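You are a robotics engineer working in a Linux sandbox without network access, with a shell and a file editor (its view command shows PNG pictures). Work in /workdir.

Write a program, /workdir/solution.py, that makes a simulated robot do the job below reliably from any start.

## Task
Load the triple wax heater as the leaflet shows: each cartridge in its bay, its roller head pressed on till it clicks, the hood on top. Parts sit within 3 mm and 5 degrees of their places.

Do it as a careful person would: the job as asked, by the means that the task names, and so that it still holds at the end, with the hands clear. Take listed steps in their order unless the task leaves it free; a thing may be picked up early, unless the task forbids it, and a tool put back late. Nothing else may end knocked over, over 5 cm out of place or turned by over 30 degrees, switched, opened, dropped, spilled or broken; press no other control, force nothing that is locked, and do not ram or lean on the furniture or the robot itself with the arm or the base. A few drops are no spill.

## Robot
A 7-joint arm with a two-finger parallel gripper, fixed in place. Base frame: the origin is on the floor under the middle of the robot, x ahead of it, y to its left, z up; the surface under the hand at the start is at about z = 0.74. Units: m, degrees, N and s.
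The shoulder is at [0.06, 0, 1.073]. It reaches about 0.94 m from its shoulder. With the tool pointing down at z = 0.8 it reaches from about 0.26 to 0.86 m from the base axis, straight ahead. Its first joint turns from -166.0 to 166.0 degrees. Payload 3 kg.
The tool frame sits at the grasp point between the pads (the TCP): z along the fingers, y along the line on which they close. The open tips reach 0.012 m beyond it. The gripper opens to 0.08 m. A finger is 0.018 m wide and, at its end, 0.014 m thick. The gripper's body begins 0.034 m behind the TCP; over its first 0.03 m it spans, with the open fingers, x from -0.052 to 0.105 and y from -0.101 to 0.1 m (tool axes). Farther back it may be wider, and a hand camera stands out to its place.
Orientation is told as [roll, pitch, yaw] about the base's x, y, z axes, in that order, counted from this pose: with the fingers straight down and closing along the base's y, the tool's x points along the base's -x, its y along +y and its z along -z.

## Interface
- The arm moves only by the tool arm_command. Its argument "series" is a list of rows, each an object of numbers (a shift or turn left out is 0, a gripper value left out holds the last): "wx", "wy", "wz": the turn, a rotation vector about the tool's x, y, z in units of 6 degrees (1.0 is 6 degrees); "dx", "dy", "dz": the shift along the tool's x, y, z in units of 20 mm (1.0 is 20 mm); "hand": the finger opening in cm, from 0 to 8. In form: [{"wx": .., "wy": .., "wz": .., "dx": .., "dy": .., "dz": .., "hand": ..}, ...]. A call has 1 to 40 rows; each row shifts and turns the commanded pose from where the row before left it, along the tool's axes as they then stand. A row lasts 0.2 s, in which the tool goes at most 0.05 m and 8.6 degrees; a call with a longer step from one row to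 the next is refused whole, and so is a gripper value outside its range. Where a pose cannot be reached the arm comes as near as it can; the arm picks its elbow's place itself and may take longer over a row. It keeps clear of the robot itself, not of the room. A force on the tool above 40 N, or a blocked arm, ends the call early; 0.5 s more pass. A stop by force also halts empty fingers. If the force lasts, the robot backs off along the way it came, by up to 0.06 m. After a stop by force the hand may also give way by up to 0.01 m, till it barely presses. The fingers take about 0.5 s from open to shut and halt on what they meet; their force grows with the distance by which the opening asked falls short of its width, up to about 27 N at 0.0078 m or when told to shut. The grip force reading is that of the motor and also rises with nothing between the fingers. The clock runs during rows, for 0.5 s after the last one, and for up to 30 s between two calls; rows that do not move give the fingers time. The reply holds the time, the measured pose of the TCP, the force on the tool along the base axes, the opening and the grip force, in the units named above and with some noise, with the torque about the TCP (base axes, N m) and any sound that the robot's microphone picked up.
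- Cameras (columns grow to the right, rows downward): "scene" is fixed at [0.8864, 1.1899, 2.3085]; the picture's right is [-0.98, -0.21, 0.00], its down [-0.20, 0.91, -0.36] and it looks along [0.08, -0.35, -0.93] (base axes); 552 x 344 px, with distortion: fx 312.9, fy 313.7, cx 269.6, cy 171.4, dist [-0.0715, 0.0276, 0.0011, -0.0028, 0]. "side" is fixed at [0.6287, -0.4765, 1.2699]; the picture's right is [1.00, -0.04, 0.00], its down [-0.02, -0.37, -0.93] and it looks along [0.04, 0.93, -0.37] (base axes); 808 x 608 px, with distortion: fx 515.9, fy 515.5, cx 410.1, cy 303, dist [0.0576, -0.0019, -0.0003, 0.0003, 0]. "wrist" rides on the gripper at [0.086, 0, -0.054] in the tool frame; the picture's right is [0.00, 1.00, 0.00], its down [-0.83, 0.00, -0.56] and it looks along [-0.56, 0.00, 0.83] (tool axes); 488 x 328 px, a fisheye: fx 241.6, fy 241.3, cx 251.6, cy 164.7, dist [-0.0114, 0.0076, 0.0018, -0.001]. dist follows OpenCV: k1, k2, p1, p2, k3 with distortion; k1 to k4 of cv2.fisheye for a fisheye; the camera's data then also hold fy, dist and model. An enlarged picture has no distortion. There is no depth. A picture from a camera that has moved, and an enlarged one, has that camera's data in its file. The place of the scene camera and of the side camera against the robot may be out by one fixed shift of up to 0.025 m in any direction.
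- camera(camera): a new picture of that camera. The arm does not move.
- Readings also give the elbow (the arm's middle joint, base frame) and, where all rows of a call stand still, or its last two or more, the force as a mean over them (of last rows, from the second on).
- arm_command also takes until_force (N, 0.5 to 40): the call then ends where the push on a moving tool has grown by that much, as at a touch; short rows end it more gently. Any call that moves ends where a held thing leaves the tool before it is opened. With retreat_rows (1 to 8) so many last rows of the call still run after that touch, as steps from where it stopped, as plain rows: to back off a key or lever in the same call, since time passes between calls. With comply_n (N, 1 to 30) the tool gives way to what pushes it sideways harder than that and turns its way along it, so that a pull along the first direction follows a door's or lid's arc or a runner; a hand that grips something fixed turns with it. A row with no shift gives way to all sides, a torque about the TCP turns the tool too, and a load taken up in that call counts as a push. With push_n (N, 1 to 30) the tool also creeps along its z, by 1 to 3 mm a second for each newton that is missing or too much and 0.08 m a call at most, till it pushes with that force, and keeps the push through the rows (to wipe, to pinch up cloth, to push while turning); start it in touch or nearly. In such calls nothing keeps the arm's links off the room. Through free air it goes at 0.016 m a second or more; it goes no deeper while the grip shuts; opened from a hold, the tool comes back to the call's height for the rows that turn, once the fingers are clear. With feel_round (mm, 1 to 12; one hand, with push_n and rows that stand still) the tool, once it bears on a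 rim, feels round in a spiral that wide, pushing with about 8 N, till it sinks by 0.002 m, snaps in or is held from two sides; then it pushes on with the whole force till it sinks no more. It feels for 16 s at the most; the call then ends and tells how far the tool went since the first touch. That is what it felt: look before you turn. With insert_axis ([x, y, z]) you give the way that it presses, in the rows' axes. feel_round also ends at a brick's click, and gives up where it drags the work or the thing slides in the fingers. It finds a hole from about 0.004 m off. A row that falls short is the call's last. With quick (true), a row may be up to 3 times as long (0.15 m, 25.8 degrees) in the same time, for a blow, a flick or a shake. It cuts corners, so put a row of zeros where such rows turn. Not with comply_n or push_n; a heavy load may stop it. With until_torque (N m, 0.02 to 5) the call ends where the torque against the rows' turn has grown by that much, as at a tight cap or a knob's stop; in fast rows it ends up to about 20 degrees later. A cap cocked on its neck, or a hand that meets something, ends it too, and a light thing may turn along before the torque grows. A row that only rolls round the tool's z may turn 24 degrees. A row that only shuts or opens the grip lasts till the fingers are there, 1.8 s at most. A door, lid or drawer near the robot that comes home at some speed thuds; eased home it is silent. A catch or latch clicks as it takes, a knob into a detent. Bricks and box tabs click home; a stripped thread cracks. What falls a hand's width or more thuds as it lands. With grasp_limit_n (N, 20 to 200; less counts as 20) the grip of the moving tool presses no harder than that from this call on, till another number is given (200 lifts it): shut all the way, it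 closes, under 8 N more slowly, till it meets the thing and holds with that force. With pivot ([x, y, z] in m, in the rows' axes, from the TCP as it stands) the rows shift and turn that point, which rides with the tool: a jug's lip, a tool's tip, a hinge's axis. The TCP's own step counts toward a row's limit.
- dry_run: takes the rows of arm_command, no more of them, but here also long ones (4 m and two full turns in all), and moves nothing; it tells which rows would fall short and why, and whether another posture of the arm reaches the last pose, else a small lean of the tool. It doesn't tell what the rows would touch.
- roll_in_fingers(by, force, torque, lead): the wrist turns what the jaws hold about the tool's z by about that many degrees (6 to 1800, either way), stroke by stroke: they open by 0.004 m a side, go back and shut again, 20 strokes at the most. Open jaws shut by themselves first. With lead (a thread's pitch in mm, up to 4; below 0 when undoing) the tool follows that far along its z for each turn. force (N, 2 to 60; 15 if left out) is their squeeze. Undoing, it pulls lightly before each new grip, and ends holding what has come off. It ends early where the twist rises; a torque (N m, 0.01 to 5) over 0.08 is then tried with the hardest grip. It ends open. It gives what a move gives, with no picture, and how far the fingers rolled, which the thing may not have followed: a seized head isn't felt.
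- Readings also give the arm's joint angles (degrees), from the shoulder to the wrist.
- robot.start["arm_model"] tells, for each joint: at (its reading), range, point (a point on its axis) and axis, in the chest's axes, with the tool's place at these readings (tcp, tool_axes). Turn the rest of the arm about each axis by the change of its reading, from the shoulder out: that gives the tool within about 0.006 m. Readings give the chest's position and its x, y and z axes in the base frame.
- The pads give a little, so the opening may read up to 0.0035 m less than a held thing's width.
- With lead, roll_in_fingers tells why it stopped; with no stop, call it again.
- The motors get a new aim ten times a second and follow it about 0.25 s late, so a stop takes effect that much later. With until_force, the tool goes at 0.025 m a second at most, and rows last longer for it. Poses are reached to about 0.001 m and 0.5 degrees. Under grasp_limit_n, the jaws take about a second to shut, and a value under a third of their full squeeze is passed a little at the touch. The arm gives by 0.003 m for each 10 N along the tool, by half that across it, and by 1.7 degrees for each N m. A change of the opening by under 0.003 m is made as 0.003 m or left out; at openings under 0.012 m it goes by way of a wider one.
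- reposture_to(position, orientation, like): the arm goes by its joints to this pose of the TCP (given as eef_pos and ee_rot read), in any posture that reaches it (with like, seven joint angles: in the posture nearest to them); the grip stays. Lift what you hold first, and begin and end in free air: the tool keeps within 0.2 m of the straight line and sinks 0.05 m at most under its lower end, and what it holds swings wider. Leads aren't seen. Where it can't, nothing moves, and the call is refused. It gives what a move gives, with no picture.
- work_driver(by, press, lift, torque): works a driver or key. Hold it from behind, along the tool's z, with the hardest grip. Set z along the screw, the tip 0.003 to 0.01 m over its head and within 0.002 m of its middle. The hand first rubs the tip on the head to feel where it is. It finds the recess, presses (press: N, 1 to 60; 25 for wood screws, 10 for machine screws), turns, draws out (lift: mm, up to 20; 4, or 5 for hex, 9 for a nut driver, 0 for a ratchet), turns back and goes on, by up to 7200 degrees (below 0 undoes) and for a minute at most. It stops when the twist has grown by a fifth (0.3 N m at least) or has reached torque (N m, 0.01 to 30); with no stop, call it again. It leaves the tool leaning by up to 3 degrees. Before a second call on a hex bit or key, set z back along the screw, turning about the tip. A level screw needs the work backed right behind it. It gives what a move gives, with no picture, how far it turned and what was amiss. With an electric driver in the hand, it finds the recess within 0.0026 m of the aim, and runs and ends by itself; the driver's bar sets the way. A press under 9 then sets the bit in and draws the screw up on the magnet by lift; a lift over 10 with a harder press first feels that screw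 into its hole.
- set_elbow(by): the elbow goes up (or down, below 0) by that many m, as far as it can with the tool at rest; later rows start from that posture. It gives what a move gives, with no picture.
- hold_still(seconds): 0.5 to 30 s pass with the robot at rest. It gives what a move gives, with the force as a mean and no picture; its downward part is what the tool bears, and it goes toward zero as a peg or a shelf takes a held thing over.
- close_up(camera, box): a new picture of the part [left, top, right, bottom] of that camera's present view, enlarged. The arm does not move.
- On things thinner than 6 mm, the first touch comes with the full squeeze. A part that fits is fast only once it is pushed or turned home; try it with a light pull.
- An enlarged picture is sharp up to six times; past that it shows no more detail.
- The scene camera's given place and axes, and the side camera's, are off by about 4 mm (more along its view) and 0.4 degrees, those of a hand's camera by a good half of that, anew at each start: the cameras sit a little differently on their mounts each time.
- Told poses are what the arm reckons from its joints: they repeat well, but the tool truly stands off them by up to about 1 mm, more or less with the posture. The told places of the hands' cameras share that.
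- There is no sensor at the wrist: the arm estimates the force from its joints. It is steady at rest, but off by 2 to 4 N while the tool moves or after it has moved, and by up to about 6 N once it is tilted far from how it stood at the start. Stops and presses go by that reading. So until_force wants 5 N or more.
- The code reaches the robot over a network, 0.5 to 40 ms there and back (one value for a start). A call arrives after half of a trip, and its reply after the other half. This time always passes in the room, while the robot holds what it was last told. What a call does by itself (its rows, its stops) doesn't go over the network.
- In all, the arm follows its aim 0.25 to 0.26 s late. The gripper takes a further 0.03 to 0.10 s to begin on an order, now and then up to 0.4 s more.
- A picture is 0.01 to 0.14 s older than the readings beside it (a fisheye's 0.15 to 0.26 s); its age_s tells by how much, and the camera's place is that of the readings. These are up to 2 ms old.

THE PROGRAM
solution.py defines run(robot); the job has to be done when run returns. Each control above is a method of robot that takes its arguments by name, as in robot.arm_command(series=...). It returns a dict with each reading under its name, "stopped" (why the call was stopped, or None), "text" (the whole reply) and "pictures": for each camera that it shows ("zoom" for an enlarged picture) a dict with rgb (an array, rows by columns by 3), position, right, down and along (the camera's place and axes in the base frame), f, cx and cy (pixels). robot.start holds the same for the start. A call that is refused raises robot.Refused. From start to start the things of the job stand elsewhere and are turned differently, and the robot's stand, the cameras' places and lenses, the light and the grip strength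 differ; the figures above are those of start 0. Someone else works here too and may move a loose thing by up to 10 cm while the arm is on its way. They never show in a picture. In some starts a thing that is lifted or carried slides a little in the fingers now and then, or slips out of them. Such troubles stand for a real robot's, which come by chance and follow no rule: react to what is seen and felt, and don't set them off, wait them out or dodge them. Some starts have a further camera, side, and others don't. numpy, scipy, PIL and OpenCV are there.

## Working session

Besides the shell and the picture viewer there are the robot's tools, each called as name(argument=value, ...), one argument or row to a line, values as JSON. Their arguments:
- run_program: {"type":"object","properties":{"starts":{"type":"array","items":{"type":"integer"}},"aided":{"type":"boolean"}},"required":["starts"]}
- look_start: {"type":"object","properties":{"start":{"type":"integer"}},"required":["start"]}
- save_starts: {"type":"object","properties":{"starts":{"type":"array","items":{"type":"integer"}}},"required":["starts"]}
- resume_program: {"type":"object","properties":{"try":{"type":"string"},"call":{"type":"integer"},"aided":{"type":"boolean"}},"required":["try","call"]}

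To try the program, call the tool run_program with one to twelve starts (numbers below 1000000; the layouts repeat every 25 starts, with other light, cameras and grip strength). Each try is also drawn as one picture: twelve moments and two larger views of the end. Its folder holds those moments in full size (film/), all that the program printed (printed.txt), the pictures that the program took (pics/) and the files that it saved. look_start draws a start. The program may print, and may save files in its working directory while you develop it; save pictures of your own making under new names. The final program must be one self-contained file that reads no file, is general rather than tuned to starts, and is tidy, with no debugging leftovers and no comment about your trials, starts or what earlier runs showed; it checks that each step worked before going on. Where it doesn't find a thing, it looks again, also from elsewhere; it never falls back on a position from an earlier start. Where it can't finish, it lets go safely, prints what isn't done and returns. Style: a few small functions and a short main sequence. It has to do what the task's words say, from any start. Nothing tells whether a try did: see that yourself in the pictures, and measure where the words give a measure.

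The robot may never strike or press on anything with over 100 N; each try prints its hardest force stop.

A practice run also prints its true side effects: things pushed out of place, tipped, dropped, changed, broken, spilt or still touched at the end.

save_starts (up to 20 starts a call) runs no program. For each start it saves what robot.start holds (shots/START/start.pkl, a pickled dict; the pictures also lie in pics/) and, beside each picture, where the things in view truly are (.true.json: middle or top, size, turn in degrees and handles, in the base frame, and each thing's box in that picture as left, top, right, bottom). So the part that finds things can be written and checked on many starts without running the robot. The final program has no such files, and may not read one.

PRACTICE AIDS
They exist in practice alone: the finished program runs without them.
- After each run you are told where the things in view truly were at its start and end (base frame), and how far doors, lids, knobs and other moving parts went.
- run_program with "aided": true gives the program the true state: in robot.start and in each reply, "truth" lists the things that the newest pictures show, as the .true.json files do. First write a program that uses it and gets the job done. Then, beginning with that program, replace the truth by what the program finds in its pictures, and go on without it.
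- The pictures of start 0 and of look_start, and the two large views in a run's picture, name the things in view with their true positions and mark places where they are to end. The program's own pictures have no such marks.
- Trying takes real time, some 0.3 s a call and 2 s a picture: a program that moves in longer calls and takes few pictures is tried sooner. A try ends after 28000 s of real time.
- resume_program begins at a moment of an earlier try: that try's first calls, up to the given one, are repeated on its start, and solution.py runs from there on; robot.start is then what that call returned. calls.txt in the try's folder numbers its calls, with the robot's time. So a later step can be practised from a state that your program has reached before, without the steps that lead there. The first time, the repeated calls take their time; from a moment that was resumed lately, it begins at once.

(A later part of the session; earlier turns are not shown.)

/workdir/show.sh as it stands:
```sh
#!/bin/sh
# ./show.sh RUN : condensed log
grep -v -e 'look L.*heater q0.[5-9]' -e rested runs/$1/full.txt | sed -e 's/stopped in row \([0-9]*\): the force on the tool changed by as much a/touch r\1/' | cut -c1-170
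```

run_program(
  starts=[67,68,69,70,72,73,74,65],
  aided=true,
)

```text
start 67: the program ran to its end; ended at 796 s after 487 calls; force stops 0; side effects: none; picture: runs/019_start67/film.png
truly, at the start (base frame, m): triple wax heater middle [0.573, 0.094, 0.782], turned -180.0 degrees; honey wax cartridge middle [0.61, 0.425, 0.803], turned -90.0 degrees; rose wax cartridge middle [0.61, 0.339, 0.803], turned -90.0 degrees; aloe wax cartridge middle [0.497, 0.542, 0.752], turned -98.0 degrees; clear hood middle [0.66, -0.125, 0.797], turned -90.0 degrees; wide roller head middle [0.587, -0.249, 0.76], turned 83.0 degrees; narrow roller head middle [0.557, 0.004, 0.759], turned 20.0 degrees; medium roller head middle [0.51, -0.087, 0.751], turned -65.0 degrees; roller head board middle [0.62, -0.125, 0.744], turned -90.0 degrees
truly, at the end (base frame, m): triple wax heater middle [0.573, 0.094, 0.782], turned -180.0 degrees; honey wax cartridge middle [0.639, 0.094, 0.809], turned -180.0 degrees; rose wax cartridge middle [0.573, 0.093, 0.809], turned 180.0 degrees; aloe wax cartridge middle [0.507, 0.094, 0.809], turned -180.0 degrees; clear hood middle [0.573, 0.094, 0.866], turned 0.0 degrees; wide roller head middle [0.639, 0.094, 0.87], turned -180.0 degrees; narrow roller head middle [0.573, 0.093, 0.871], turned 0.0 degrees; medium roller head middle [0.507, 0.094, 0.87], turned 180.0 degrees; wax heater leaflet middle [0.85, 0.053, 0.873], turned -88.0 degrees; roller head board middle [0.62, -0.125, 0.744], turned -90.0 degrees
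Looking again: the aloe cartridge slipped out of the fingers.
Looking again: the wide head slipped out of the fingers.
Looking again: the wide head slipped out of the fingers.
Looking again: the medium head slipped out of the fingers.
Looking again: the medium head slipped out of the fingers.
Looking again: the hood slipped out of the fingers.
The heater is loaded. real 1744 cpu 174 rss 450

start 68: the program ran to its end; ended at 531 s after 312 calls; force stops 0; side effects: none; picture: runs/019_start68/film.png
truly, at the start (base frame, m): triple wax heater middle [0.451, 0.51, 0.782], turned 121.0 degrees; honey wax cartridge middle [0.272, 0.732, 0.803], turned -45.0 degrees; rose wax cartridge middle [0.229, 0.67, 0.794], turned 165.0 degrees; aloe wax cartridge middle [0.164, 0.758, 0.794], turned 147.0 degrees; clear hood middle [0.697, 0.378, 0.797], turned -45.0 degrees; wide roller head middle [0.734, 0.219, 0.757], turned 167.0 degrees; narrow roller head middle [0.59, 0.349, 0.761], turned 45.0 degrees; medium roller head middle [0.634, 0.316, 0.766], turned -45.0 degrees
truly, at the end (base frame, m): triple wax heater middle [0.451, 0.51, 0.782], turned 121.0 degrees; honey wax cartridge middle [0.485, 0.454, 0.809], turned -59.0 degrees; rose wax cartridge middle [0.451, 0.511, 0.809], turned 121.0 degrees; aloe wax cartridge middle [0.417, 0.567, 0.809], turned 121.0 degrees; clear hood middle [0.452, 0.509, 0.866], turned -59.0 degrees; wide roller head middle [0.485, 0.454, 0.87], turned 121.0 degrees; narrow roller head middle [0.451, 0.511, 0.87], turned 121.0 degrees; medium roller head middle [0.418, 0.567, 0.871], turned -60.0 degrees; wax heater leaflet middle [0.718, 0.671, 0.873], turned -45.0 degrees; roller head board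 middle [0.668, 0.35, 0.744], turned -45.0 degrees; cartridge board middle [0.272, 0.732, 0.752], turned -45.0 degrees
Looking again: the hood slipped out of the fingers.
The heater is loaded. real 1310 cpu 131 rss 420

start 69: the program ran to its end; ended at 643 s after 362 calls; force stops 1, the hardest at 40 N; side effects: none; picture: runs/019_start69/film.png
truly, at the start (base frame, m): triple wax heater middle [0.408, 0.46, 0.782], turned -143.0 degrees; honey wax cartridge middle [0.262, 0.562, 0.794], turned 154.0 degrees; rose wax cartridge middle [0.31, 0.68, 0.803], turned 149.0 degrees; aloe wax cartridge middle [0.091, 0.669, 0.768], turned -134.0 degrees; clear hood middle [0.661, 0.343, 0.797], turned -45.0 degrees; wide roller head middle [0.69, 0.205, 0.76], turned -35.0 degrees; narrow roller head middle [0.49, 0.302, 0.751], turned -36.0 degrees; medium roller head middle [0.599, 0.281, 0.766], turned -45.0 degrees; roller head board middle [0.633, 0.315, 0.744], turned -45.0 degrees
truly, at the end (base frame, m): triple wax heater middle [0.408, 0.46, 0.782], turned -143.0 degrees; honey wax cartridge middle [0.46, 0.5, 0.809], turned 37.0 degrees; rose wax cartridge middle [0.408, 0.459, 0.809], turned 37.0 degrees; aloe wax cartridge middle [0.355, 0.42, 0.809], turned 37.0 degrees; clear hood middle [0.409, 0.46, 0.866], turned 37.0 degrees; wide roller head middle [0.46, 0.5, 0.87], turned -143.0 degrees; narrow roller head middle [0.408, 0.459, 0.871], turned -143.0 degrees; medium roller head middle [0.355, 0.42, 0.871], turned 37.0 degrees; wax heater leaflet middle [0.663, 0.614, 0.873], turned -41.0 degrees; roller head board middle [0.633, 0.315, 0.744], turned -45.0 degrees; cartridge board middle [0.244, 0.698, 0.752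], turned -45.0 degrees
Looking again: the heater is not as expected.
The heater is loaded. real 1579 cpu 170 rss 421

start 70: the program ran to its end; ended at 964 s after 608 calls; force stops 0; side effects: none; picture: runs/019_start70/film.png
truly, at the start (base frame, m): triple wax heater middle [0.361, 0.542, 0.782], turned 47.0 degrees; honey wax cartridge middle [0.236, 0.647, 0.752], turned -157.0 degrees; rose wax cartridge middle [0.399, 0.767, 0.752], turned 140.0 degrees; aloe wax cartridge middle [0.098, 0.79, 0.794], turned 41.0 degrees; clear hood middle [0.725, 0.353, 0.797], turned 132.0 degrees; wide roller head middle [0.642, 0.232, 0.752], turned -40.0 degrees; narrow roller head middle [0.529, 0.391, 0.761], turned 97.0 degrees; medium roller head middle [0.556, 0.315, 0.751], turned -171.0 degrees; roller head board middle [0.633, 0.385, 0.744], turned -45.0 degrees
truly, at the end (base frame, m): triple wax heater middle [0.361, 0.542, 0.782], turned 47.0 degrees; honey wax cartridge middle [0.316, 0.495, 0.809], turned 47.0 degrees; rose wax cartridge middle [0.368, 0.548, 0.869], turned 48.0 degrees; aloe wax cartridge middle [0.098, 0.79, 0.794], turned 41.0 degrees; clear hood middle [0.725, 0.353, 0.797], turned 132.0 degrees; wide roller head middle [0.642, 0.232, 0.752], turned -40.0 degrees; narrow roller head middle [0.529, 0.391, 0.761], turned 97.0 degrees; medium roller head middle [0.556, 0.315, 0.751], turned -171.0 degrees; cartridge board middle [0.237, 0.767, 0.752], turned -45.0 degrees; wax heater leaflet middle [0.687, 0.673, 0.873], turned -31.0 degrees; roller head board middle [0.633, 0.385, 0.744], turned -45.0 degrees
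Looking again: the rose cartridge does not come up as planned.
Looking again: the rose cartridge does not come up as planned.
Looking again: the rose cartridge does not come up as planned.
Looking again: the rose cartridge does not come up as planned.
Looking again: the rose cartridge does not come up as planned.
Looking again: the rose cartridge does not come up as planned.
Looking again: the rose cartridge does not come up as planned.
Looking again: the rose cartridge does not come up as planned.
Looking again: the rose cartridge does not come up as planned.
Looking again: the rose cartridge does not come up as planned.
Looking again: the rose cartridge does not come up as planned.
Looking again: the rose cartridge does not come up as planned.
Looking again: the rose cartridge does not come up as planned.
DEV CAP; left: ['rose cartridge', 'aloe cartridge', 'hood', 'medium head', 'narrow head', 'wide head'] real 1875 cpu 227 rss 391

start 72: the program ran to its end; ended at 880 s after 516 calls; force stops 0; side effects: none; picture: runs/019_start72/film.png
truly, at the start (base frame, m): triple wax heater middle [0.316, 0.474, 0.782], turned 142.0 degrees; honey wax cartridge middle [0.226, 0.605, 0.794], turned 28.0 degrees; rose wax cartridge middle [0.183, 0.698, 0.803], turned 134.0 degrees; aloe wax cartridge middle [0.056, 0.75, 0.794], turned -64.0 degrees; clear hood middle [0.626, 0.378, 0.797], turned -45.0 degrees; wide roller head middle [0.602, 0.209, 0.756], turned -176.0 degrees; narrow roller head middle [0.471, 0.393, 0.761], turned -54.0 degrees; medium roller head middle [0.498, 0.3, 0.751], turned -48.0 degrees; roller head board middle [0.598, 0.35, 0.744], turned -45.0 degrees; wax heater leaflet middle [0.671, 0.637, 0.873], turned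 -33.0 degrees
truly, at the end (base frame, m): triple wax heater middle [0.317, 0.474, 0.782], turned 142.0 degrees; honey wax cartridge middle [0.368, 0.433, 0.809], turned 142.0 degrees; rose wax cartridge middle [0.317, 0.474, 0.809], turned 141.0 degrees; aloe wax cartridge middle [0.264, 0.515, 0.809], turned -38.0 degrees; clear hood middle [0.316, 0.475, 0.866], turned -39.0 degrees; wide roller head middle [0.369, 0.434, 0.871], turned -39.0 degrees; narrow roller head middle [0.317, 0.474, 0.87], turned 142.0 degrees; medium roller head middle [0.264, 0.515, 0.87], turned 141.0 degrees; cartridge board middle [0.202, 0.732, 0.752], turned -45.0 degrees; roller head board middle [0.598, 0.35, 0.744], turned -45.0 degrees
Looking again: the wide head slipped out of the fingers.
Looking again: the wide head slipped out of the fingers.
Looking again: the wide head is not as expected.
Looking again: the wide head is not as expected.
Looking again: the wide head is not as expected.
Looking again: the wide head is not as expected.
Looking again: the wide head is not as expected.
The heater is loaded. real 1899 cpu 183 rss 434

start 73: the program ran to its end; ended at 948 s after 597 calls; force stops 0; side effects: none; picture: runs/019_start73/film.png
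truly, at the start (base frame, m): triple wax heater middle [0.445, 0.577, 0.782], turned -32.0 degrees; honey wax cartridge middle [0.272, 0.803, 0.803], turned -45.0 degrees; rose wax cartridge middle [0.333, 0.742, 0.803], turned -45.0 degrees; aloe wax cartridge middle [0.118, 0.845, 0.794], turned 151.0 degrees; clear hood middle [0.781, 0.358, 0.797], turned -50.0 degrees; wide roller head middle [0.709, 0.296, 0.76], turned -136.0 degrees; narrow roller head middle [0.55, 0.43, 0.761], turned -156.0 degrees; medium roller head middle [0.634, 0.387, 0.766], turned -45.0 degrees
truly, at the end (base frame, m): triple wax heater middle [0.446, 0.577, 0.782], turned -32.0 degrees; honey wax cartridge middle [0.39, 0.613, 0.809], turned 148.0 degrees; rose wax cartridge middle [0.446, 0.577, 0.809], turned -32.0 degrees; aloe wax cartridge middle [0.501, 0.542, 0.809], turned 148.0 degrees; clear hood middle [0.446, 0.577, 0.866], turned -32.0 degrees; wide roller head middle [0.39, 0.613, 0.871], turned -32.0 degrees; narrow roller head middle [0.446, 0.577, 0.871], turned 148.0 degrees; medium roller head middle [0.501, 0.542, 0.871], turned 147.0 degrees; wax heater leaflet middle [0.711, 0.692, 0.873], turned -43.0 degrees; roller head board middle [0.668, 0.421, 0.744], turned -45.0 degrees; cartridge board middle [0.272, 0.803, 0.752], turned -45.0 degrees
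Looking again: the honey cartridge slipped out of the fingers.
Looking again: the honey cartridge slipped out of the fingers.
Looking again: the honey cartridge slipped out of the fingers.
Looking again: the honey cartridge slipped out of the fingers.
Looking again: the honey cartridge slipped out of the fingers.
Looking again: the wide head slipped out of the fingers.
Looking again: the hood slipped out of the fingers.
The heater is loaded. real 2035 cpu 201 rss 426

start 74: the program ran to its end; ended at 841 s after 495 calls; force stops 0; side effects: roll honey head on the floor; picture: runs/019_start74/film.png
truly, at the start (base frame, m): triple wax heater middle [0.438, 0.59, 0.782], turned -173.0 degrees; honey wax cartridge middle [0.275, 0.698, 0.794], turned -39.0 degrees; rose wax cartridge middle [0.333, 0.742, 0.803], turned -45.0 degrees; aloe wax cartridge middle [0.172, 0.796, 0.794], turned -7.0 degrees; clear hood middle [0.721, 0.402, 0.797], turned 146.0 degrees; wide roller head middle [0.687, 0.3, 0.76], turned 163.0 degrees; narrow roller head middle [0.57, 0.471, 0.761], turned 9.0 degrees; medium roller head middle [0.559, 0.382, 0.755], turned 20.0 degrees; cartridge board middle [0.272, 0.803, 0.752], turned -45.0 degrees
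truly, at the end (base frame, m): triple wax heater middle [0.438, 0.59, 0.782], turned -173.0 degrees; honey wax cartridge middle [0.504, 0.598, 0.809], turned -173.0 degrees; rose wax cartridge middle [0.438, 0.59, 0.809], turned -173.0 degrees; aloe wax cartridge middle [0.373, 0.582, 0.809], turned -173.0 degrees; clear hood middle [0.559, 0.265, 0.788], turned 165.0 degrees; wide roller head middle [0.405, 0.375, 0.011], turned 104.0 degrees; narrow roller head middle [0.438, 0.59, 0.871], turned 7.0 degrees; medium roller head middle [0.373, 0.582, 0.87], turned 7.0 degrees
Looking again: the wide head slipped out of the fingers.
Looking again: the hood slipped out of the fingers.
Looking again: the narrow head is not as expected.
Looking again: there is no way to take the wide head.
Looking again: there is no way to take the wide head.
Looking again: there is no way to take the wide head.
Looking again: there is no way to take the wide head.
Looking again: there is no way to take the wide head.
Looking again: there is no way to take the wide head.
Looking again: there is no way to take the wide head.
Looking again: there is no way to take the wide head.
Looking again: there is no way to take the wide head.
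Looking again: there is no way to take the wide head.
DEV CAP; left: ['hood', 'wide head'] real 1823 cpu 241 rss 988

start 65: the program ran to its end; ended at 484 s after 291 calls; force stops 0; side effects: none; picture: runs/019_start65/film.png
truly, at the start (base frame, m): triple wax heater middle [0.482, 0.479, 0.782], turned 68.0 degrees; honey wax cartridge middle [0.283, 0.621, 0.794], turned -121.0 degrees; rose wax cartridge middle [0.335, 0.674, 0.803], turned -46.0 degrees; aloe wax cartridge middle [0.147, 0.765, 0.794], turned -21.0 degrees; clear hood middle [0.697, 0.378, 0.797], turned -45.0 degrees; wide roller head middle [0.749, 0.238, 0.757], turned 151.0 degrees; narrow roller head middle [0.573, 0.377, 0.766], turned -45.0 degrees; medium roller head middle [0.583, 0.292, 0.755], turned -83.0 degrees; cartridge board middle [0.275, 0.735, 0.752], turned -46.0 degrees
truly, at the end (base frame, m): triple wax heater middle [0.482, 0.479, 0.782], turned 68.0 degrees; honey wax cartridge middle [0.457, 0.418, 0.809], turned -112.0 degrees; rose wax cartridge middle [0.482, 0.479, 0.809], turned -112.0 degrees; aloe wax cartridge middle [0.507, 0.541, 0.809], turned -112.0 degrees; clear hood middle [0.481, 0.48, 0.866], turned -112.0 degrees; wide roller head middle [0.457, 0.418, 0.87], turned 68.0 degrees; narrow roller head middle [0.483, 0.48, 0.871], turned -113.0 degrees; medium roller head middle [0.507, 0.541, 0.871], turned 68.0 degrees; wax heater leaflet middle [0.625, 0.717, 0.873], turned -47.0 degrees; roller head board middle [0.668, 0.35, 0.744], turned -45.0 degrees
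The heater is loaded. real 1213 cpu 130 rss 444
```

```bash
cd /workdir && ./show.sh 019_start70 | head -64 | cut -c1-150; echo; ./show.sh 019_start74 | grep -v '^         ' | sed -n '25,75p' | cut -c1-150
```

```text
[  48] survey #40 mount [ 2.3 -1.1 -2.  -0.1 -0.1 -0.1]
         heater [0.361 0.543 0.786] t0 q0.64 0.76 err(0.2 0.7 0.5 y0.5 t0.0)
         leaflet [0.689 0.676 0.871] t0 q0.70 0.55 
         roller board [0.633 0.385 0.744] t0 q0.90 0.66 err(0.1 -0.1 -0.1 y-0.1 t0.1)
         cartridge board [0.237 0.767 0.752] t0 q0.88 0.70 
         honey cartridge [0.236 0.647 0.752] t90 q0.78 0.66 err(-0.5 1.0 0.4 y-0.2 t0.1)
         rose cartridge [0.399 0.769 0.752] t90 q0.82 0.58 err(-0.6 1.9 -0.0 y-0.3 t-0.3)
         aloe cartridge [0.097 0.79  0.795] t0 q0.83 0.70 err(-0.7 0.3 -0.2 y0.3 t0.2)
         hood [0.725 0.353 0.797] t0 q0.84 0.74 err(-0.5 0.4 -0.4 y-0.5 t0.3)
         medium head [0.558 0.317 0.748] t110 q0.84 0.66 err(1.8 0.9 -2.9 y0.2 t0.3)
         narrow head [0.529 0.391 0.762] t90 q0.87 0.67 err(-0.3 0.1 0.6 y-0.1 t0.4)
         wide head [0.642 0.233 0.752] t103 q0.61 0.50 err(0.8 1.6 -0.0 y-0.1 t-12.8)
[  70]    look L26 #46 honey cartridge q0.86 0.93 d0.8mm 0.8deg err(-0.4 0.8 1.1 y-0.1 t-0.7)
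[  70] TAKE #46 honey cartridge t89 c13.6 w56/65 l26>63 t0 [0.12 0.62] q [ 73.  34.   2. 112.  53.  19.  93.]
[  79]    holds 56 44.9
[  90]    look L28 #56 honey cartridge q0.80 0.95 d1.6mm 0.4deg err(-0.5 -0.0 0.3 y0.4 t-0.5)
[  94]    let go #58 off [ 0.5  0.  -0. ] [ 0.1  0.1 -0. ] [-0.2, 0.1, -1.3]
[  99] elbow [30.9, 49.0, 44.7, 103.2, 34.6, 59.7, -125.3] -> [49.1, 40.7, 22.8, 101.4, 51.4, 68.8, -134.0] None
[ 107]    look L30 #66 honey cartridge q0.79 0.91 d0.7mm 0.1deg err(0.2 -0.7 -0.0 y0.1 t0.0)
[ 107] TAKE #66 honey cartridge t0 c0.9 w25/45 l3>3 SEAT q [ 87.  26.  -3. 108.   2.  49.   3.]
[ 116]    holds 25 44.4
[ 119]    look L32 #75 honey cartridge q0.74 0.93 d0.9mm 1.4deg err(-0.2 0.8 -0.4 y-0.4 t1.6)
[ 123]    look L34 #78 honey cartridge q0.73 0.92 d0.4mm 0.2deg err(0.6 0.5 -1.1 y-0.3 t-0.6)
[ 132]    push -> -1.0
[ 132]    let go #80 off [-1.7 -0.7 -1. ] [-0.  -0.3 -0.1] [-1.1, -4.5, 23.5]
[ 136]    seat L36 honey cartridge True q0.74 0.85 dz 0.4 click False
[ 136] SEATED honey cartridge
[ 148]    look L38 #91 rose cartridge q0.87 0.96 d1.6mm 0.4deg err(-0.3 0.4 0.6 y-0.3 t0.1)
[ 148] TAKE #91 rose cartridge t90 c24.1 w56/76 l21>21 t90 [0.12 0.62] q [  59.   63.   13.   62.  -27.   37. -148.]
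[ 157]    holds 56 45.0
[ 161]    look L40 #100 rose cartridge q0.89 0.96 d0.8mm 0.3deg err(0.5 -0.3 -0.7 y0.1 t-0.3)
[ 165]    let go #102 off [ 0.4  0.  -0.1] [0.1 0.  0.1] [1.9, -0.9, -0.8]
[ 171]    look L42 #108 rose cartridge q0.84 0.96 d0.5mm 0.6deg err(0.4 0.1 0.5 y0.4 t-0.1)
[ 171] TAKE #108 rose cartridge t90 c9.1 w56/76 l24>66 t0 [0.16 0.62] q [  55.   36.   20.  109.   18.   42. -112.]
[ 181]    holds 56 45.4
[ 187]    look L44 #117 rose cartridge q0.71 0.90 d0.7mm 0.6deg err(0.6 0.2 1.1 y0.4 t0.5)
[ 189]   #119 [] touch r4 [2.0, -3.1, 1.4]
[ 191]    let go #119 off [-0.1 -0.   0.9] [ 0.1  0.1 -0.1] [2.0, -3.1, 1.4]
[ 203]    look L46 #126 rose cartridge q0.77 0.89 d1.2mm 0.1deg err(-0.8 -1.0 -0.0 y-0.1 t0.0)
[ 203] TAKE #126 rose cartridge t0 c0.9 w25/45 l3>3 SEAT q [ 82.  26.  -2. 107.  -0.  49. -19.]
[ 212]    holds 16 45.8
[ 216]    look L48 #135 rose cartridge q0.76 0.79 d20.9mm 19.0deg err(-3.6 -2.9 2.1 y-0.0 t18.1)
[ 219]    look L50 #139 rose cartridge q0.82 0.93 d6.1mm 18.0deg err(-0.2 1.2 -0.4 y0.6 t-1.0)
[ 222]    look L52 #143 rose cartridge q0.80 0.93 d0.4mm 0.3deg err(0.2 0.5 -1.0 y0.5 t-0.4)
[ 227]    look L54 #146 rose cartridge q0.79 0.88 d3.2mm 3.6deg err(1.3 1.6 1.6 y0.4 t2.5)
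[ 228]    look L56 #149 rose cartridge q0.82 0.88 d2.9mm 2.4deg err(1.4 1.5 -0.8 y0.5 t-0.6)
[ 231]    look L58 #152 rose cartridge q0.81 0.87 d0.8mm 0.6deg err(0.8 1.4 -0.6 y1.2 t-4.4)
[ 234]   #154 [] stopped in row 12: the force on the tool changed by as much  [-0.6, 0.8, -0.2]
[ 237]    push -> 63.7
[ 237]   #155 [] stopped in row 5: it sank and bears again, or is held from t [-0.7, -0.7, 1.6]
[ 255]   #156 [] touch r8 [-0.6, 0.2, 2.5]
[ 257]    push -> 56.9
[ 257]    let go #156 off [13.6  1.6 56.9] [ 0.5 -0.5  0.8] [-0.6, 0.2, 2.5]
[ 260]    seat L60 rose cartridge False q0.78 0.44 dz -7.7 click False
[ 264]   #164 [] touch r4 [-1.4, -1.4, 5.9]
[ 268]    PRESS -> 62.0
[ 269]   #168 [] touch r4 [-0.3, -2.1, 4.7]
[ 273]    PRESS -> 62.0
[ 273] NOT HOME rose cartridge
[ 277]    look L62 #174 rose cartridge q0.51 0.80 d49.8mm 7.8deg err(-24.8 -24.2 39.9 y0.1 t-2.2)
[ 281]    look L64 #178 rose cartridge q0.72 0.76 d16.6mm 11.9deg err(-19.2 -17.8 25.8 y1.1 t-1.9)
[ 286]    look L66 #182 rose cartridge q0.74 0.75 d5.0mm 2.5deg err(-15.3 -14.9 24.9 y2.3 t0.0)
[ 286] TAKE #182 rose cartridge t10 c0.9 w25/45 l13>3 SEAT q [ 65.  18.  -7. 104.  10.  67.   6.]
[ 294]   #186 [] touch r1 [0.3, -0.4, -0.3]

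[ 163] elbow [39.7, 42.2, 46.2, 98.9, -22.8, 51.3, -78.2] -> [58.3, 33.9, 23.7, 99.7, -2.0, 48.5, -90.7] None
[ 169]    look L47 #112 aloe cartridge q0.79 0.90 d1.4mm 0.0deg err(-1.0 -1.0 -0.0 y0.0 t0.0)
[ 169] TAKE #112 aloe cartridge t0 c0.9 w25/45 l3>3 SEAT q [80. 33.  2. 96. -1. 54.  2.]
[ 179]    holds 25 43.2
[ 184]    look L49 #121 aloe cartridge q0.76 0.94 d0.9mm 0.2deg err(-1.8 -0.0 -1.1 y-0.0 t0.5)
[ 188]    look L51 #124 aloe cartridge q0.77 0.93 d0.1mm 0.1deg err(-1.3 0.1 -0.9 y-0.0 t0.2)
[ 197]    push -> -0.9
[ 197]    let go #126 off [-1.2 -1.4 -0.9] [-0.3  0.4 -0. ] [0.5, -5.4, 20.9]
[ 201]    seat L53 aloe cartridge True q0.64 0.88 dz -1.4 click False
[ 201] SEATED aloe cartridge
[ 211]    look L55 #136 wide head q0.83 0.79 d0.7mm 0.4deg err(-0.8 -0.7 0.2 y-0.0 t0.2)
[ 211] TAKE #136 wide head t110 c23.1 w54/74 l2>8 t100 [0.6  0.22] q [ 34.  41. -11.  94.  10.  46. -54.]
[ 222]    holds 54 42.9
[ 228]    look L57 #145 wide head q-0.04 0.93 d1.3mm 0.1deg err(-1.3 0.6 -0.8 y-0.1 t-0.8)
[ 232]    let go #147 off [-0.  -0.4  0.3] [-0.3  0.   0.1] [-0.9, 0.2, 1.1]
[ 235] elbow [65.2, 35.7, -41.6, 120.3, 27.9, 32.9, 56.0] -> [51.5, 30.3, -28.2, 121.2, 11.6, 30.0, 66.9] None
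[ 247]    look L59 #155 wide head q0.68 0.91 d4.2mm 10.1deg err(-0.5 -0.6 0.1 y0.2 t0.1)
[ 247] TAKE #155 wide head t110 c13.8 w54/74 l35>57 t18 [0.6  0.18] q [  -2.   36.   16.  105.   24.   59. -133.]
[ 256]    holds 54 43.5
[ 256]   #162 ['heard: thud'] stopped in row 18: the held thing left the tool; the command [1.3, -0.8, 1.0]
Looking again: the wide head slipped out of the fingers.
[ 278] survey #176 mount [-1.9 -0.1 -4.4 -0.4  0.1  0.1]
[ 295]    look L65 #182 medium head q0.80 0.94 d1.6mm 3.1deg err(-1.1 -0.4 -0.8 y-2.0 t2.6)
[ 295] TAKE #182 medium head t118 c18.8 w54/63 l39>54 t27 [0.48 0.3 ] q [  40.   31.   -9.  114.   71.   41. -138.]
[ 306]    holds 53 42.1
[ 314]    look L67 #192 medium head q0.88 0.89 d3.3mm 0.6deg err(-0.3 -0.3 -0.6 y0.5 t0.4)
[ 317]    let go #194 off [-0.1  1.2 -0.2] [0.3 0.3 0.2] [1.0, -0.1, 0.6]
[ 323] elbow [85.8, 40.1, -37.7, 115.0, -24.3, 63.2, -43.9] -> [68.4, 34.5, -19.2, 114.0, -36.8, 68.4, -35.6] None
[ 330]    look L69 #202 medium head q0.71 0.83 d9.5mm 0.3deg err(-2.0 0.6 0.6 y0.3 t0.1)
[ 330] TAKE #202 medium head t0 c1.5 w24/44 l3>3 SEAT q [ 56.  21. -19. 132.  14.  32.   5.]
[ 340]    holds 23 42.8
[ 343]    look L71 #211 medium head q0.56 0.88 d0.4mm 0.1deg err(-2.0 -0.6 -0.6 y0.0 t0.3)
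[ 349]    look L73 #214 medium head q0.53 0.89 d0.4mm 0.2deg err(-2.0 0.0 -0.7 y-0.0 t0.2)
[ 350]   #216 ['heard: snap'] None [-4.9, -7.4, 25.4]
[ 353]    push -> -0.7
[ 353]    let go #216 off [ 0.5  0.9 -0.7] [ 0.3 -0.1 -0.1] [-4.9, -7.4, 25.4]
[ 357]    seat L75 medium head True q0.68 0.79 dz 0.7 click True
[ 357] SEATED medium head
[ 366]    look L77 #226 hood q0.74 0.86 d2.2mm 0.7deg err(0.0 0.2 -1.0 y0.1 t0.0)
[ 366] TAKE #226 hood t0 c7.2 w20/40 l0>0 t0 [0.6  0.22] q [ 40.  54. -16.  59.  14.  68.  14.]
[ 377]   #231 [] stopped in row 5: the held thing left the tool; the commande [-0.6, 0.2, 1.3]
Looking again: the hood slipped out of the fingers.
[ 411] survey #251 mount [-1.9 -0.1 -4.4 -0.4  0.1  0.1]
[ 419]    look L85 #256 hood q0.70 0.86 d0.3mm 0.5deg err(-0.3 0.6 -1.0 y-0.1 t0.0)
[ 419] TAKE #256 hood t0 c7.3 w20/40 l0>0 t0 [0.6  0.22] q [ 34.  56.  -3.  54.   3.  71. -81.]
[ 432]    holds 19 42.8
[ 435]    look L87 #265 hood q0.81 0.82 d1.2mm 0.2deg err(-1.0 0.8 -1.7 y-0.2 t0.3)
[ 442]    let go #267 off [-0.2  0.3 -0.4] [ 0.2  0.  -0.1] [2.8, 0.9, 1.8]
[ 451]    look L89 #274 narrow head q0.80 0.96 d4.0mm 3.2deg err(-0.7 -0.3 0.0 y-0.1 t0.2)
[ 451] TAKE #274 narrow head t90 c10.4 w54/74 l36>51 t3 [0.4  0.42] q [  21.   40.   21.  104.   49.   25. -105.]
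[ 462]    holds 54 42.6
```

View /workdir/runs/019_start74/film.png

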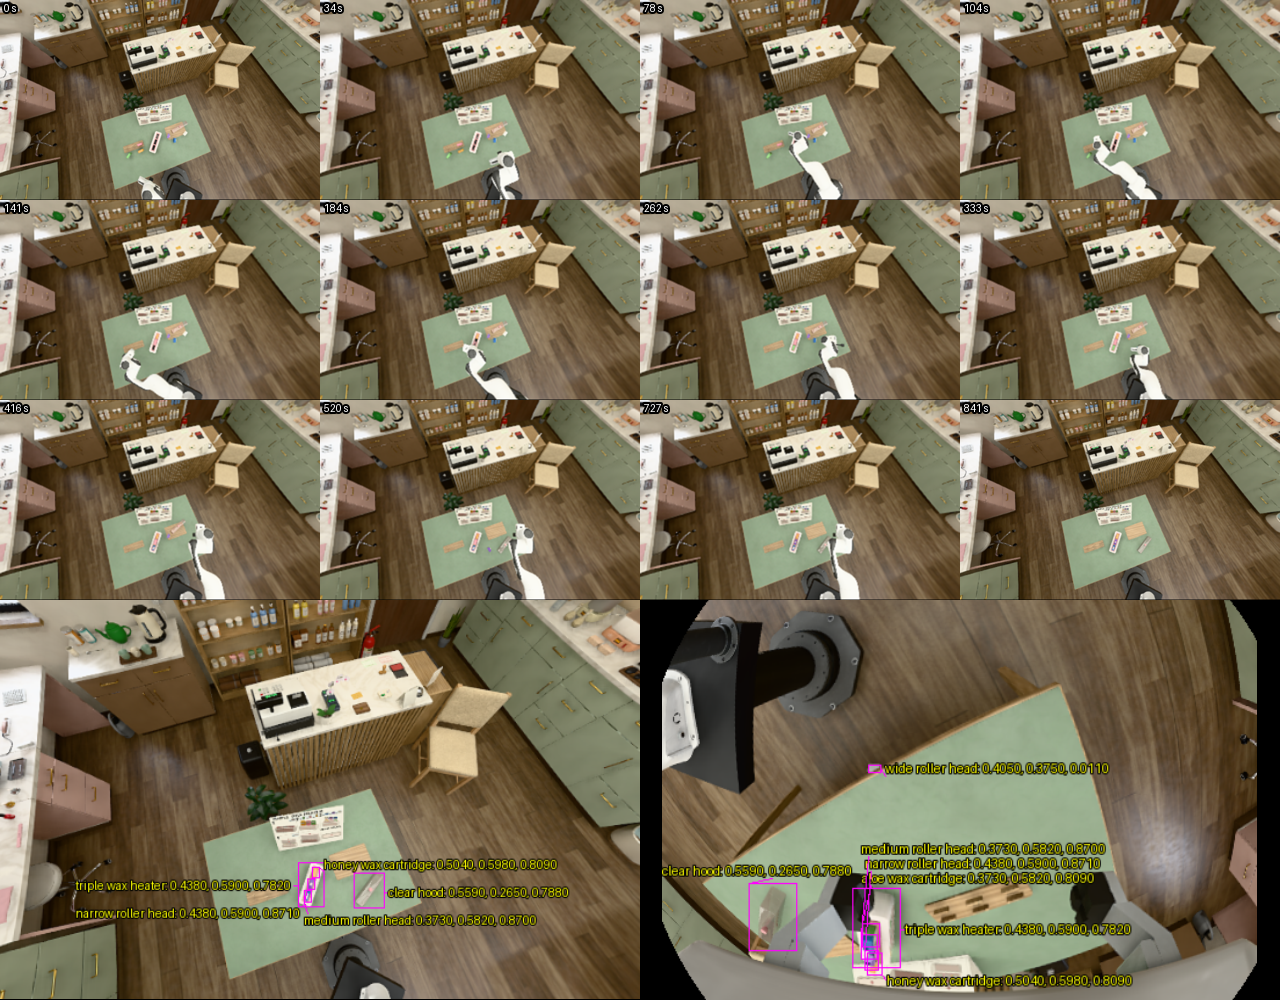

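```bash
cd /workdir && ./show.sh 019_start72 | grep -v -e '^         [^w]' -e elbow | sed -n '/TAKE.*wide/,/SEATED wide/p' | cut -c1-130; echo; ./show.sh 019_start69 | grep -v '^         ' | grep -B12 -A6 'not as exp' | cut -c1-130; echo; ./show.sh 019_start74 | grep -v '^         [^wn]' | sed -n '/survey #176/,/survey #176/p' | head -4;  ./show.sh 019_start74 | grep -B6 -A14 'narrow head is not' | grep -v '^         [^wn]'| cut -c1-130; grep -n '' runs/019_start74/calls.txt | sed -n '160,165p' | cut -c1-250
```

```text
[ 184] TAKE #118 wide head t101 c23.7 w54/74 l18>13 t100 [0.52 0.14] q [ 50.  27. -27. 124. -14.  27. -54.]
[ 195]    holds 54 39.2
[ 200]    look L55 #127 wide head q0.69 0.91 d0.7mm 0.9deg err(0.9 0.4 -0.4 y0.2 t-0.9)
[ 204]    let go #129 off [ 0.  -0.1  0.5] [-0.  -0.2 -0.1] [1.6, -0.5, 0.3]
[ 210]    look L57 #135 wide head q0.85 0.63 d2.5mm 1.3deg err(-0.6 0.4 0.5 y0.1 t-11.3)
[ 210] TAKE #135 wide head t99 c11.2 w54/74 l54>36 t9 [0.52 0.14] q [ 29.  46. -24.  94.  28.  98.   4.]
[ 218]   #140 [] stopped in row 5: the held thing left the tool; the commande [2.5, -0.6, 0.8]
Looking again: the wide head slipped out of the fingers.
[ 248] survey #157 mount [-0.4 -1.  -2.2 -0.   0.   0.1]
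         wide head [0.588 0.127 0.752] t112 q0.73 0.56 err(1.0 1.5 0.9 y0.0 t2.3)
[ 258]    look L64 #162 wide head q0.88 0.89 d2.0mm 2.1deg err(0.8 -0.3 0.1 y-0.2 t0.3)
[ 258] TAKE #162 wide head t110 c15.4 w54/74 l53>36 t21 [0.56 0.1 ] q [  31.   21.  -14.  135. -147.   32.  -11.]
[ 267]    holds 54 39.1
[ 267]   #169 [] stopped in row 19: the held thing left the tool; the command [1.1, 0.1, -0.8]
Looking again: the wide head slipped out of the fingers.
[ 290] survey #183 mount [-0.4 -1.  -2.2 -0.   0.   0.1]
         wide head [ 0.472 -0.032  0.783] t41 q0.87 0.60 err(-40.7 34.0 31.3 y6.1 t-69.0)
[ 309]    look L70 #189 wide head q-0.03 0.34 d36.1mm 24.8deg err(-13.1 13.6 21.0 y-12.4 t-82.1)
Looking again: the wide head is not as expected.
[ 331] survey #203 mount [-0.4 -1.  -2.2 -0.   0.   0.1]
         wide head [ 0.486 -0.043  0.767] t142 q0.84 0.57 err(-27.7 23.6 16.9 y3.1 t31.5)
[ 346]    look L76 #209 wide head q-0.31 0.35 d15.3mm 52.5deg err(-32.6 14.8 28.0 y-13.7 t23.3)
Looking again: the wide head is not as expected.
[ 369] survey #223 mount [-0.4 -1.  -2.2 -0.   0.   0.1]
         wide head [ 0.484 -0.042  0.775] t99 q0.85 0.69 err(-29.9 24.3 24.6 y12.6 t-10.5)
[ 387]    look L82 #230 wide head q0.59 0.49 d38.1mm 48.7deg err(-2.6 -1.0 15.7 y-1.8 t35.6)
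Looking again: the wide head is not as expected.
[ 411] survey #244 mount [-0.4 -1.  -2.2 -0.   0.   0.1]
         wide head [ 0.5   -0.057  0.759] t145 q0.87 0.62 err(-12.9 9.8 9.0 y-0.3 t34.7)
[ 429]    look L88 #251 wide head q0.82 0.50 d21.1mm 9.0deg err(1.0 -6.0 8.4 y-3.1 t27.4)
Looking again: the wide head is not as expected.
[ 452] survey #265 mount [-0.4 -1.  -2.2 -0.   0.   0.1]
         wide head [ 0.507 -0.063  0.761] t115 q0.75 0.59 err(-6.2 3.8 10.7 y0.2 t5.5)
[ 471]    look L94 #272 wide head q0.76 0.63 d10.1mm 19.1deg err(1.6 -2.4 11.7 y0.7 t-12.6)
[ 471] TAKE #272 wide head t97 c10.4 w54/74 l59>33 t6 [0.56 0.1 ] q [-18.  38.  -2. 105.  26.  96.  14.]
[ 484]    holds 54 38.8
[ 492]    look L96 #281 wide head q0.04 0.73 d12.7mm 5.3deg err(1.5 -3.1 2.7 y1.4 t-149.3)
[ 498]    let go #283 off [-1.1  0.2  1.7] [0.1 0.2 0.2] [2.2, 0.0, 2.4]
[ 509]    look L98 #290 wide head q0.55 0.56 d10.5mm 25.8deg err(-3.2 -9.3 13.2 y-1.3 t-84.2)
Looking again: the wide head is not as expected.
[ 539] survey #308 mount [-0.4 -1.  -2.2 -0.   0.   0.1]
         wide head [0.56  0.104 0.752] t113 q0.82 0.57 err(0.7 2.1 1.7 y-0.9 t3.1)
[ 548]    look L105 #313 wide head q0.88 0.91 d2.8mm 3.2deg err(0.6 -0.2 0.1 y-0.4 t-0.0)
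[ 548] TAKE #313 wide head t110 c14.3 w54/74 l53>36 t21 [0.56 0.1 ] q [  47.   21.  -26.  139. -107.   38.  -22.]
[ 557]    holds 54 38.8
[ 564]    look L107 #322 wide head q0.51 0.90 d0.9mm 0.7deg err(0.4 0.1 0.4 y-0.2 t-1.5)
[ 568]    let go #324 off [-0.2  0.4 -0.2] [-0.   0.2  0.2] [1.3, 0.8, -0.5]
[ 578]    look L109 #331 wide head q0.73 0.82 d5.3mm 0.5deg err(0.8 0.4 0.5 y0.5 t0.1)
[ 578] TAKE #331 wide head t0 c1.7 w24/44 l3>3 SEAT q [ 31.  20. -18. 133.   9.  30. -35.]
[ 589]    holds 23 38.8
[ 594]    look L111 #340 wide head q0.62 0.75 d0.8mm 3.3deg err(1.1 0.2 0.5 y-0.5 t0.8)
[ 599]    look L113 #343 wide head q0.61 0.79 d0.4mm 0.3deg err(0.8 -0.6 0.1 y-0.1 t0.4)
[ 602]   #345 ['heard: snap'] stopped in row 12: the force on the tool changed by as much  [-2.3, -4.7, 2.9]
[ 605]    push -> 0.1
[ 605]    let go #345 off [-0.4  0.8  0.1] [ 0.2  0.6 -0.2] [-2.3, -4.7, 2.9]
[ 608]    seat L115 wide head True q0.77 0.68 dz 1.6 click True
[ 608] SEATED wide head

[ 236]   #138 [] stopped in row 8: the force on the tool passed its limit at  [-0.3, -1.1, 0.5]
[ 243]    PRESS -> 1.1
[ 243] SEATED aloe cartridge
[ 259]    look L57 #145 wide head q0.89 0.83 d5.3mm 3.9deg err(2.6 1.0 -3.3 y0.2 t1.0)
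[ 259] TAKE #145 wide head t111 c15.2 w54/74 l57>36 t18 [0.56 0.1 ] q [ 14.  33.  -0. 113. 113.  36.  37.]
[ 270]    holds 54 38.4
[ 282]    look L59 #155 wide head q0.55 0.84 d3.5mm 2.2deg err(-5.2 3.3 -0.2 y-0.6 t-1.3)
[ 287]    let go #157 off [-0.1  0.3 -0.3] [-0.2  0.2 -0. ] [0.4, -0.6, 4.2]
[ 298]    look L61 #164 wide head q0.71 0.76 d8.7mm 0.1deg err(-1.4 3.9 0.4 y0.1 t0.1)
[ 298] TAKE #164 wide head t0 c1.6 w24/44 l3>3 SEAT q [ 36.  21. -23. 133.  13.  31. -37.]
[ 308]    holds 23 38.3
[ 312]    look L63 #173 wide head q0.68 0.70 d4.3mm 1.2deg err(-1.0 3.5 -3.0 y-0.5 t1.0)
Looking again: the heater is not as expected.
[ 321]   #177 [] touch r6 [0.8, -1.3, 0.3]
[ 325]    let go #177 off [ 220.1 -271.9 -115.6] [-0.  -0.   2.8] [0.8, -1.3, 0.3]
[ 344] elbow [45.5, 22.9, -38.3, 85.7, 10.5, 76.0, -96.5] -> [28.7, 19.6, -17.2, 85.9, 1.9, 75.4, -91.4] None
[ 366] survey #207 mount [ 3.   1.7  3.   0.  -0.5  0.3]
[ 379]    look L75 #212 wide head q0.60 0.77 d1.5mm 1.2deg err(-0.5 2.5 0.5 y0.1 t0.0)
[ 379] TAKE #212 wide head t0 c1.4 w24/44 l3>3 SEAT q [ 67.  29.  17. 119. -15.  35.  54.]

[ 278] survey #176 mount [-1.9 -0.1 -4.4 -0.4  0.1  0.1]
         narrow head [0.571 0.47  0.758] t92 q0.87 0.75 err(1.1 -0.4 -2.6 y-1.5 t2.2)
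         wide head [0.239 1.085 0.859] t117 q0.34 0.37 err(-165.0 709.7 848.3 y-52.3 t7.5)
[ 295]    look L65 #182 medium head q0.80 0.94 d1.6mm 3.1deg err(-1.1 -0.4 -0.8 y-2.0 t2.6)
[ 451] TAKE #274 narrow head t90 c10.4 w54/74 l36>51 t3 [0.4  0.42] q [  21.   40.   21.  104.   49.   25. -105.]
[ 462]    holds 54 42.6
[ 469]    look L91 #283 narrow head q0.84 0.82 d1.7mm 0.3deg err(-0.7 0.2 1.0 y-0.2 t-3.8)
[ 472]   #285 [] touch r3 [-0.5, -1.8, -1.2]
[ 474]    let go #285 off [ 1.3  3.  15.1] [ 1.  -0.9 -0.3] [-0.5, -1.8, -1.2]
[ 485]    look L93 #292 narrow head q-0.18 0.31 d19.4mm 3.2deg err(-18.1 17.6 15.3 y-3.2 t-109.8)
Looking again: the narrow head is not as expected.
[ 519] survey #317 mount [-1.9 -0.1 -4.4 -0.4  0.1  0.1]
         narrow head [0.435 0.399 0.75 ] t110 q0.88 0.64 err(-0.3 0.5 -0.7 y0.1 t-0.1)
         wide head [0.239 1.081 0.864] t115 q0.36 0.32 err(-165.0 706.1 853.5 y-54.3 t5.0)
[ 528]    look L104 #322 narrow head q0.81 0.91 d1.6mm 4.7deg err(-0.4 0.4 1.0 y0.3 t4.6)
[ 528] TAKE #322 narrow head t115 c23.3 w54/74 l4>11 t100 [0.16 0.66] q [  40.   22.    7.  128.   -2.   30. -101.]
[ 539]    holds 54 43.0
[ 544]    look L106 #331 narrow head q0.84 0.94 d1.2mm 4.4deg err(-0.7 -0.3 -0.6 y0.0 t0.7)
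[ 548]    let go #333 off [-0.3  0.  -0.5] [-0.   0.1  0.3] [1.4, 1.3, 1.9]
[ 555]    look L108 #339 narrow head q0.82 0.93 d2.7mm 10.1deg err(-0.7 0.2 0.0 y0.0 t0.1)
160:160 256.3 s arm_command
161:161 256.5 s dry_run
162:162 260.6 s arm_command
163:163 262.3 s arm_command
164:164 263.5 s arm_command
165:165 263.7 s dry_run
```

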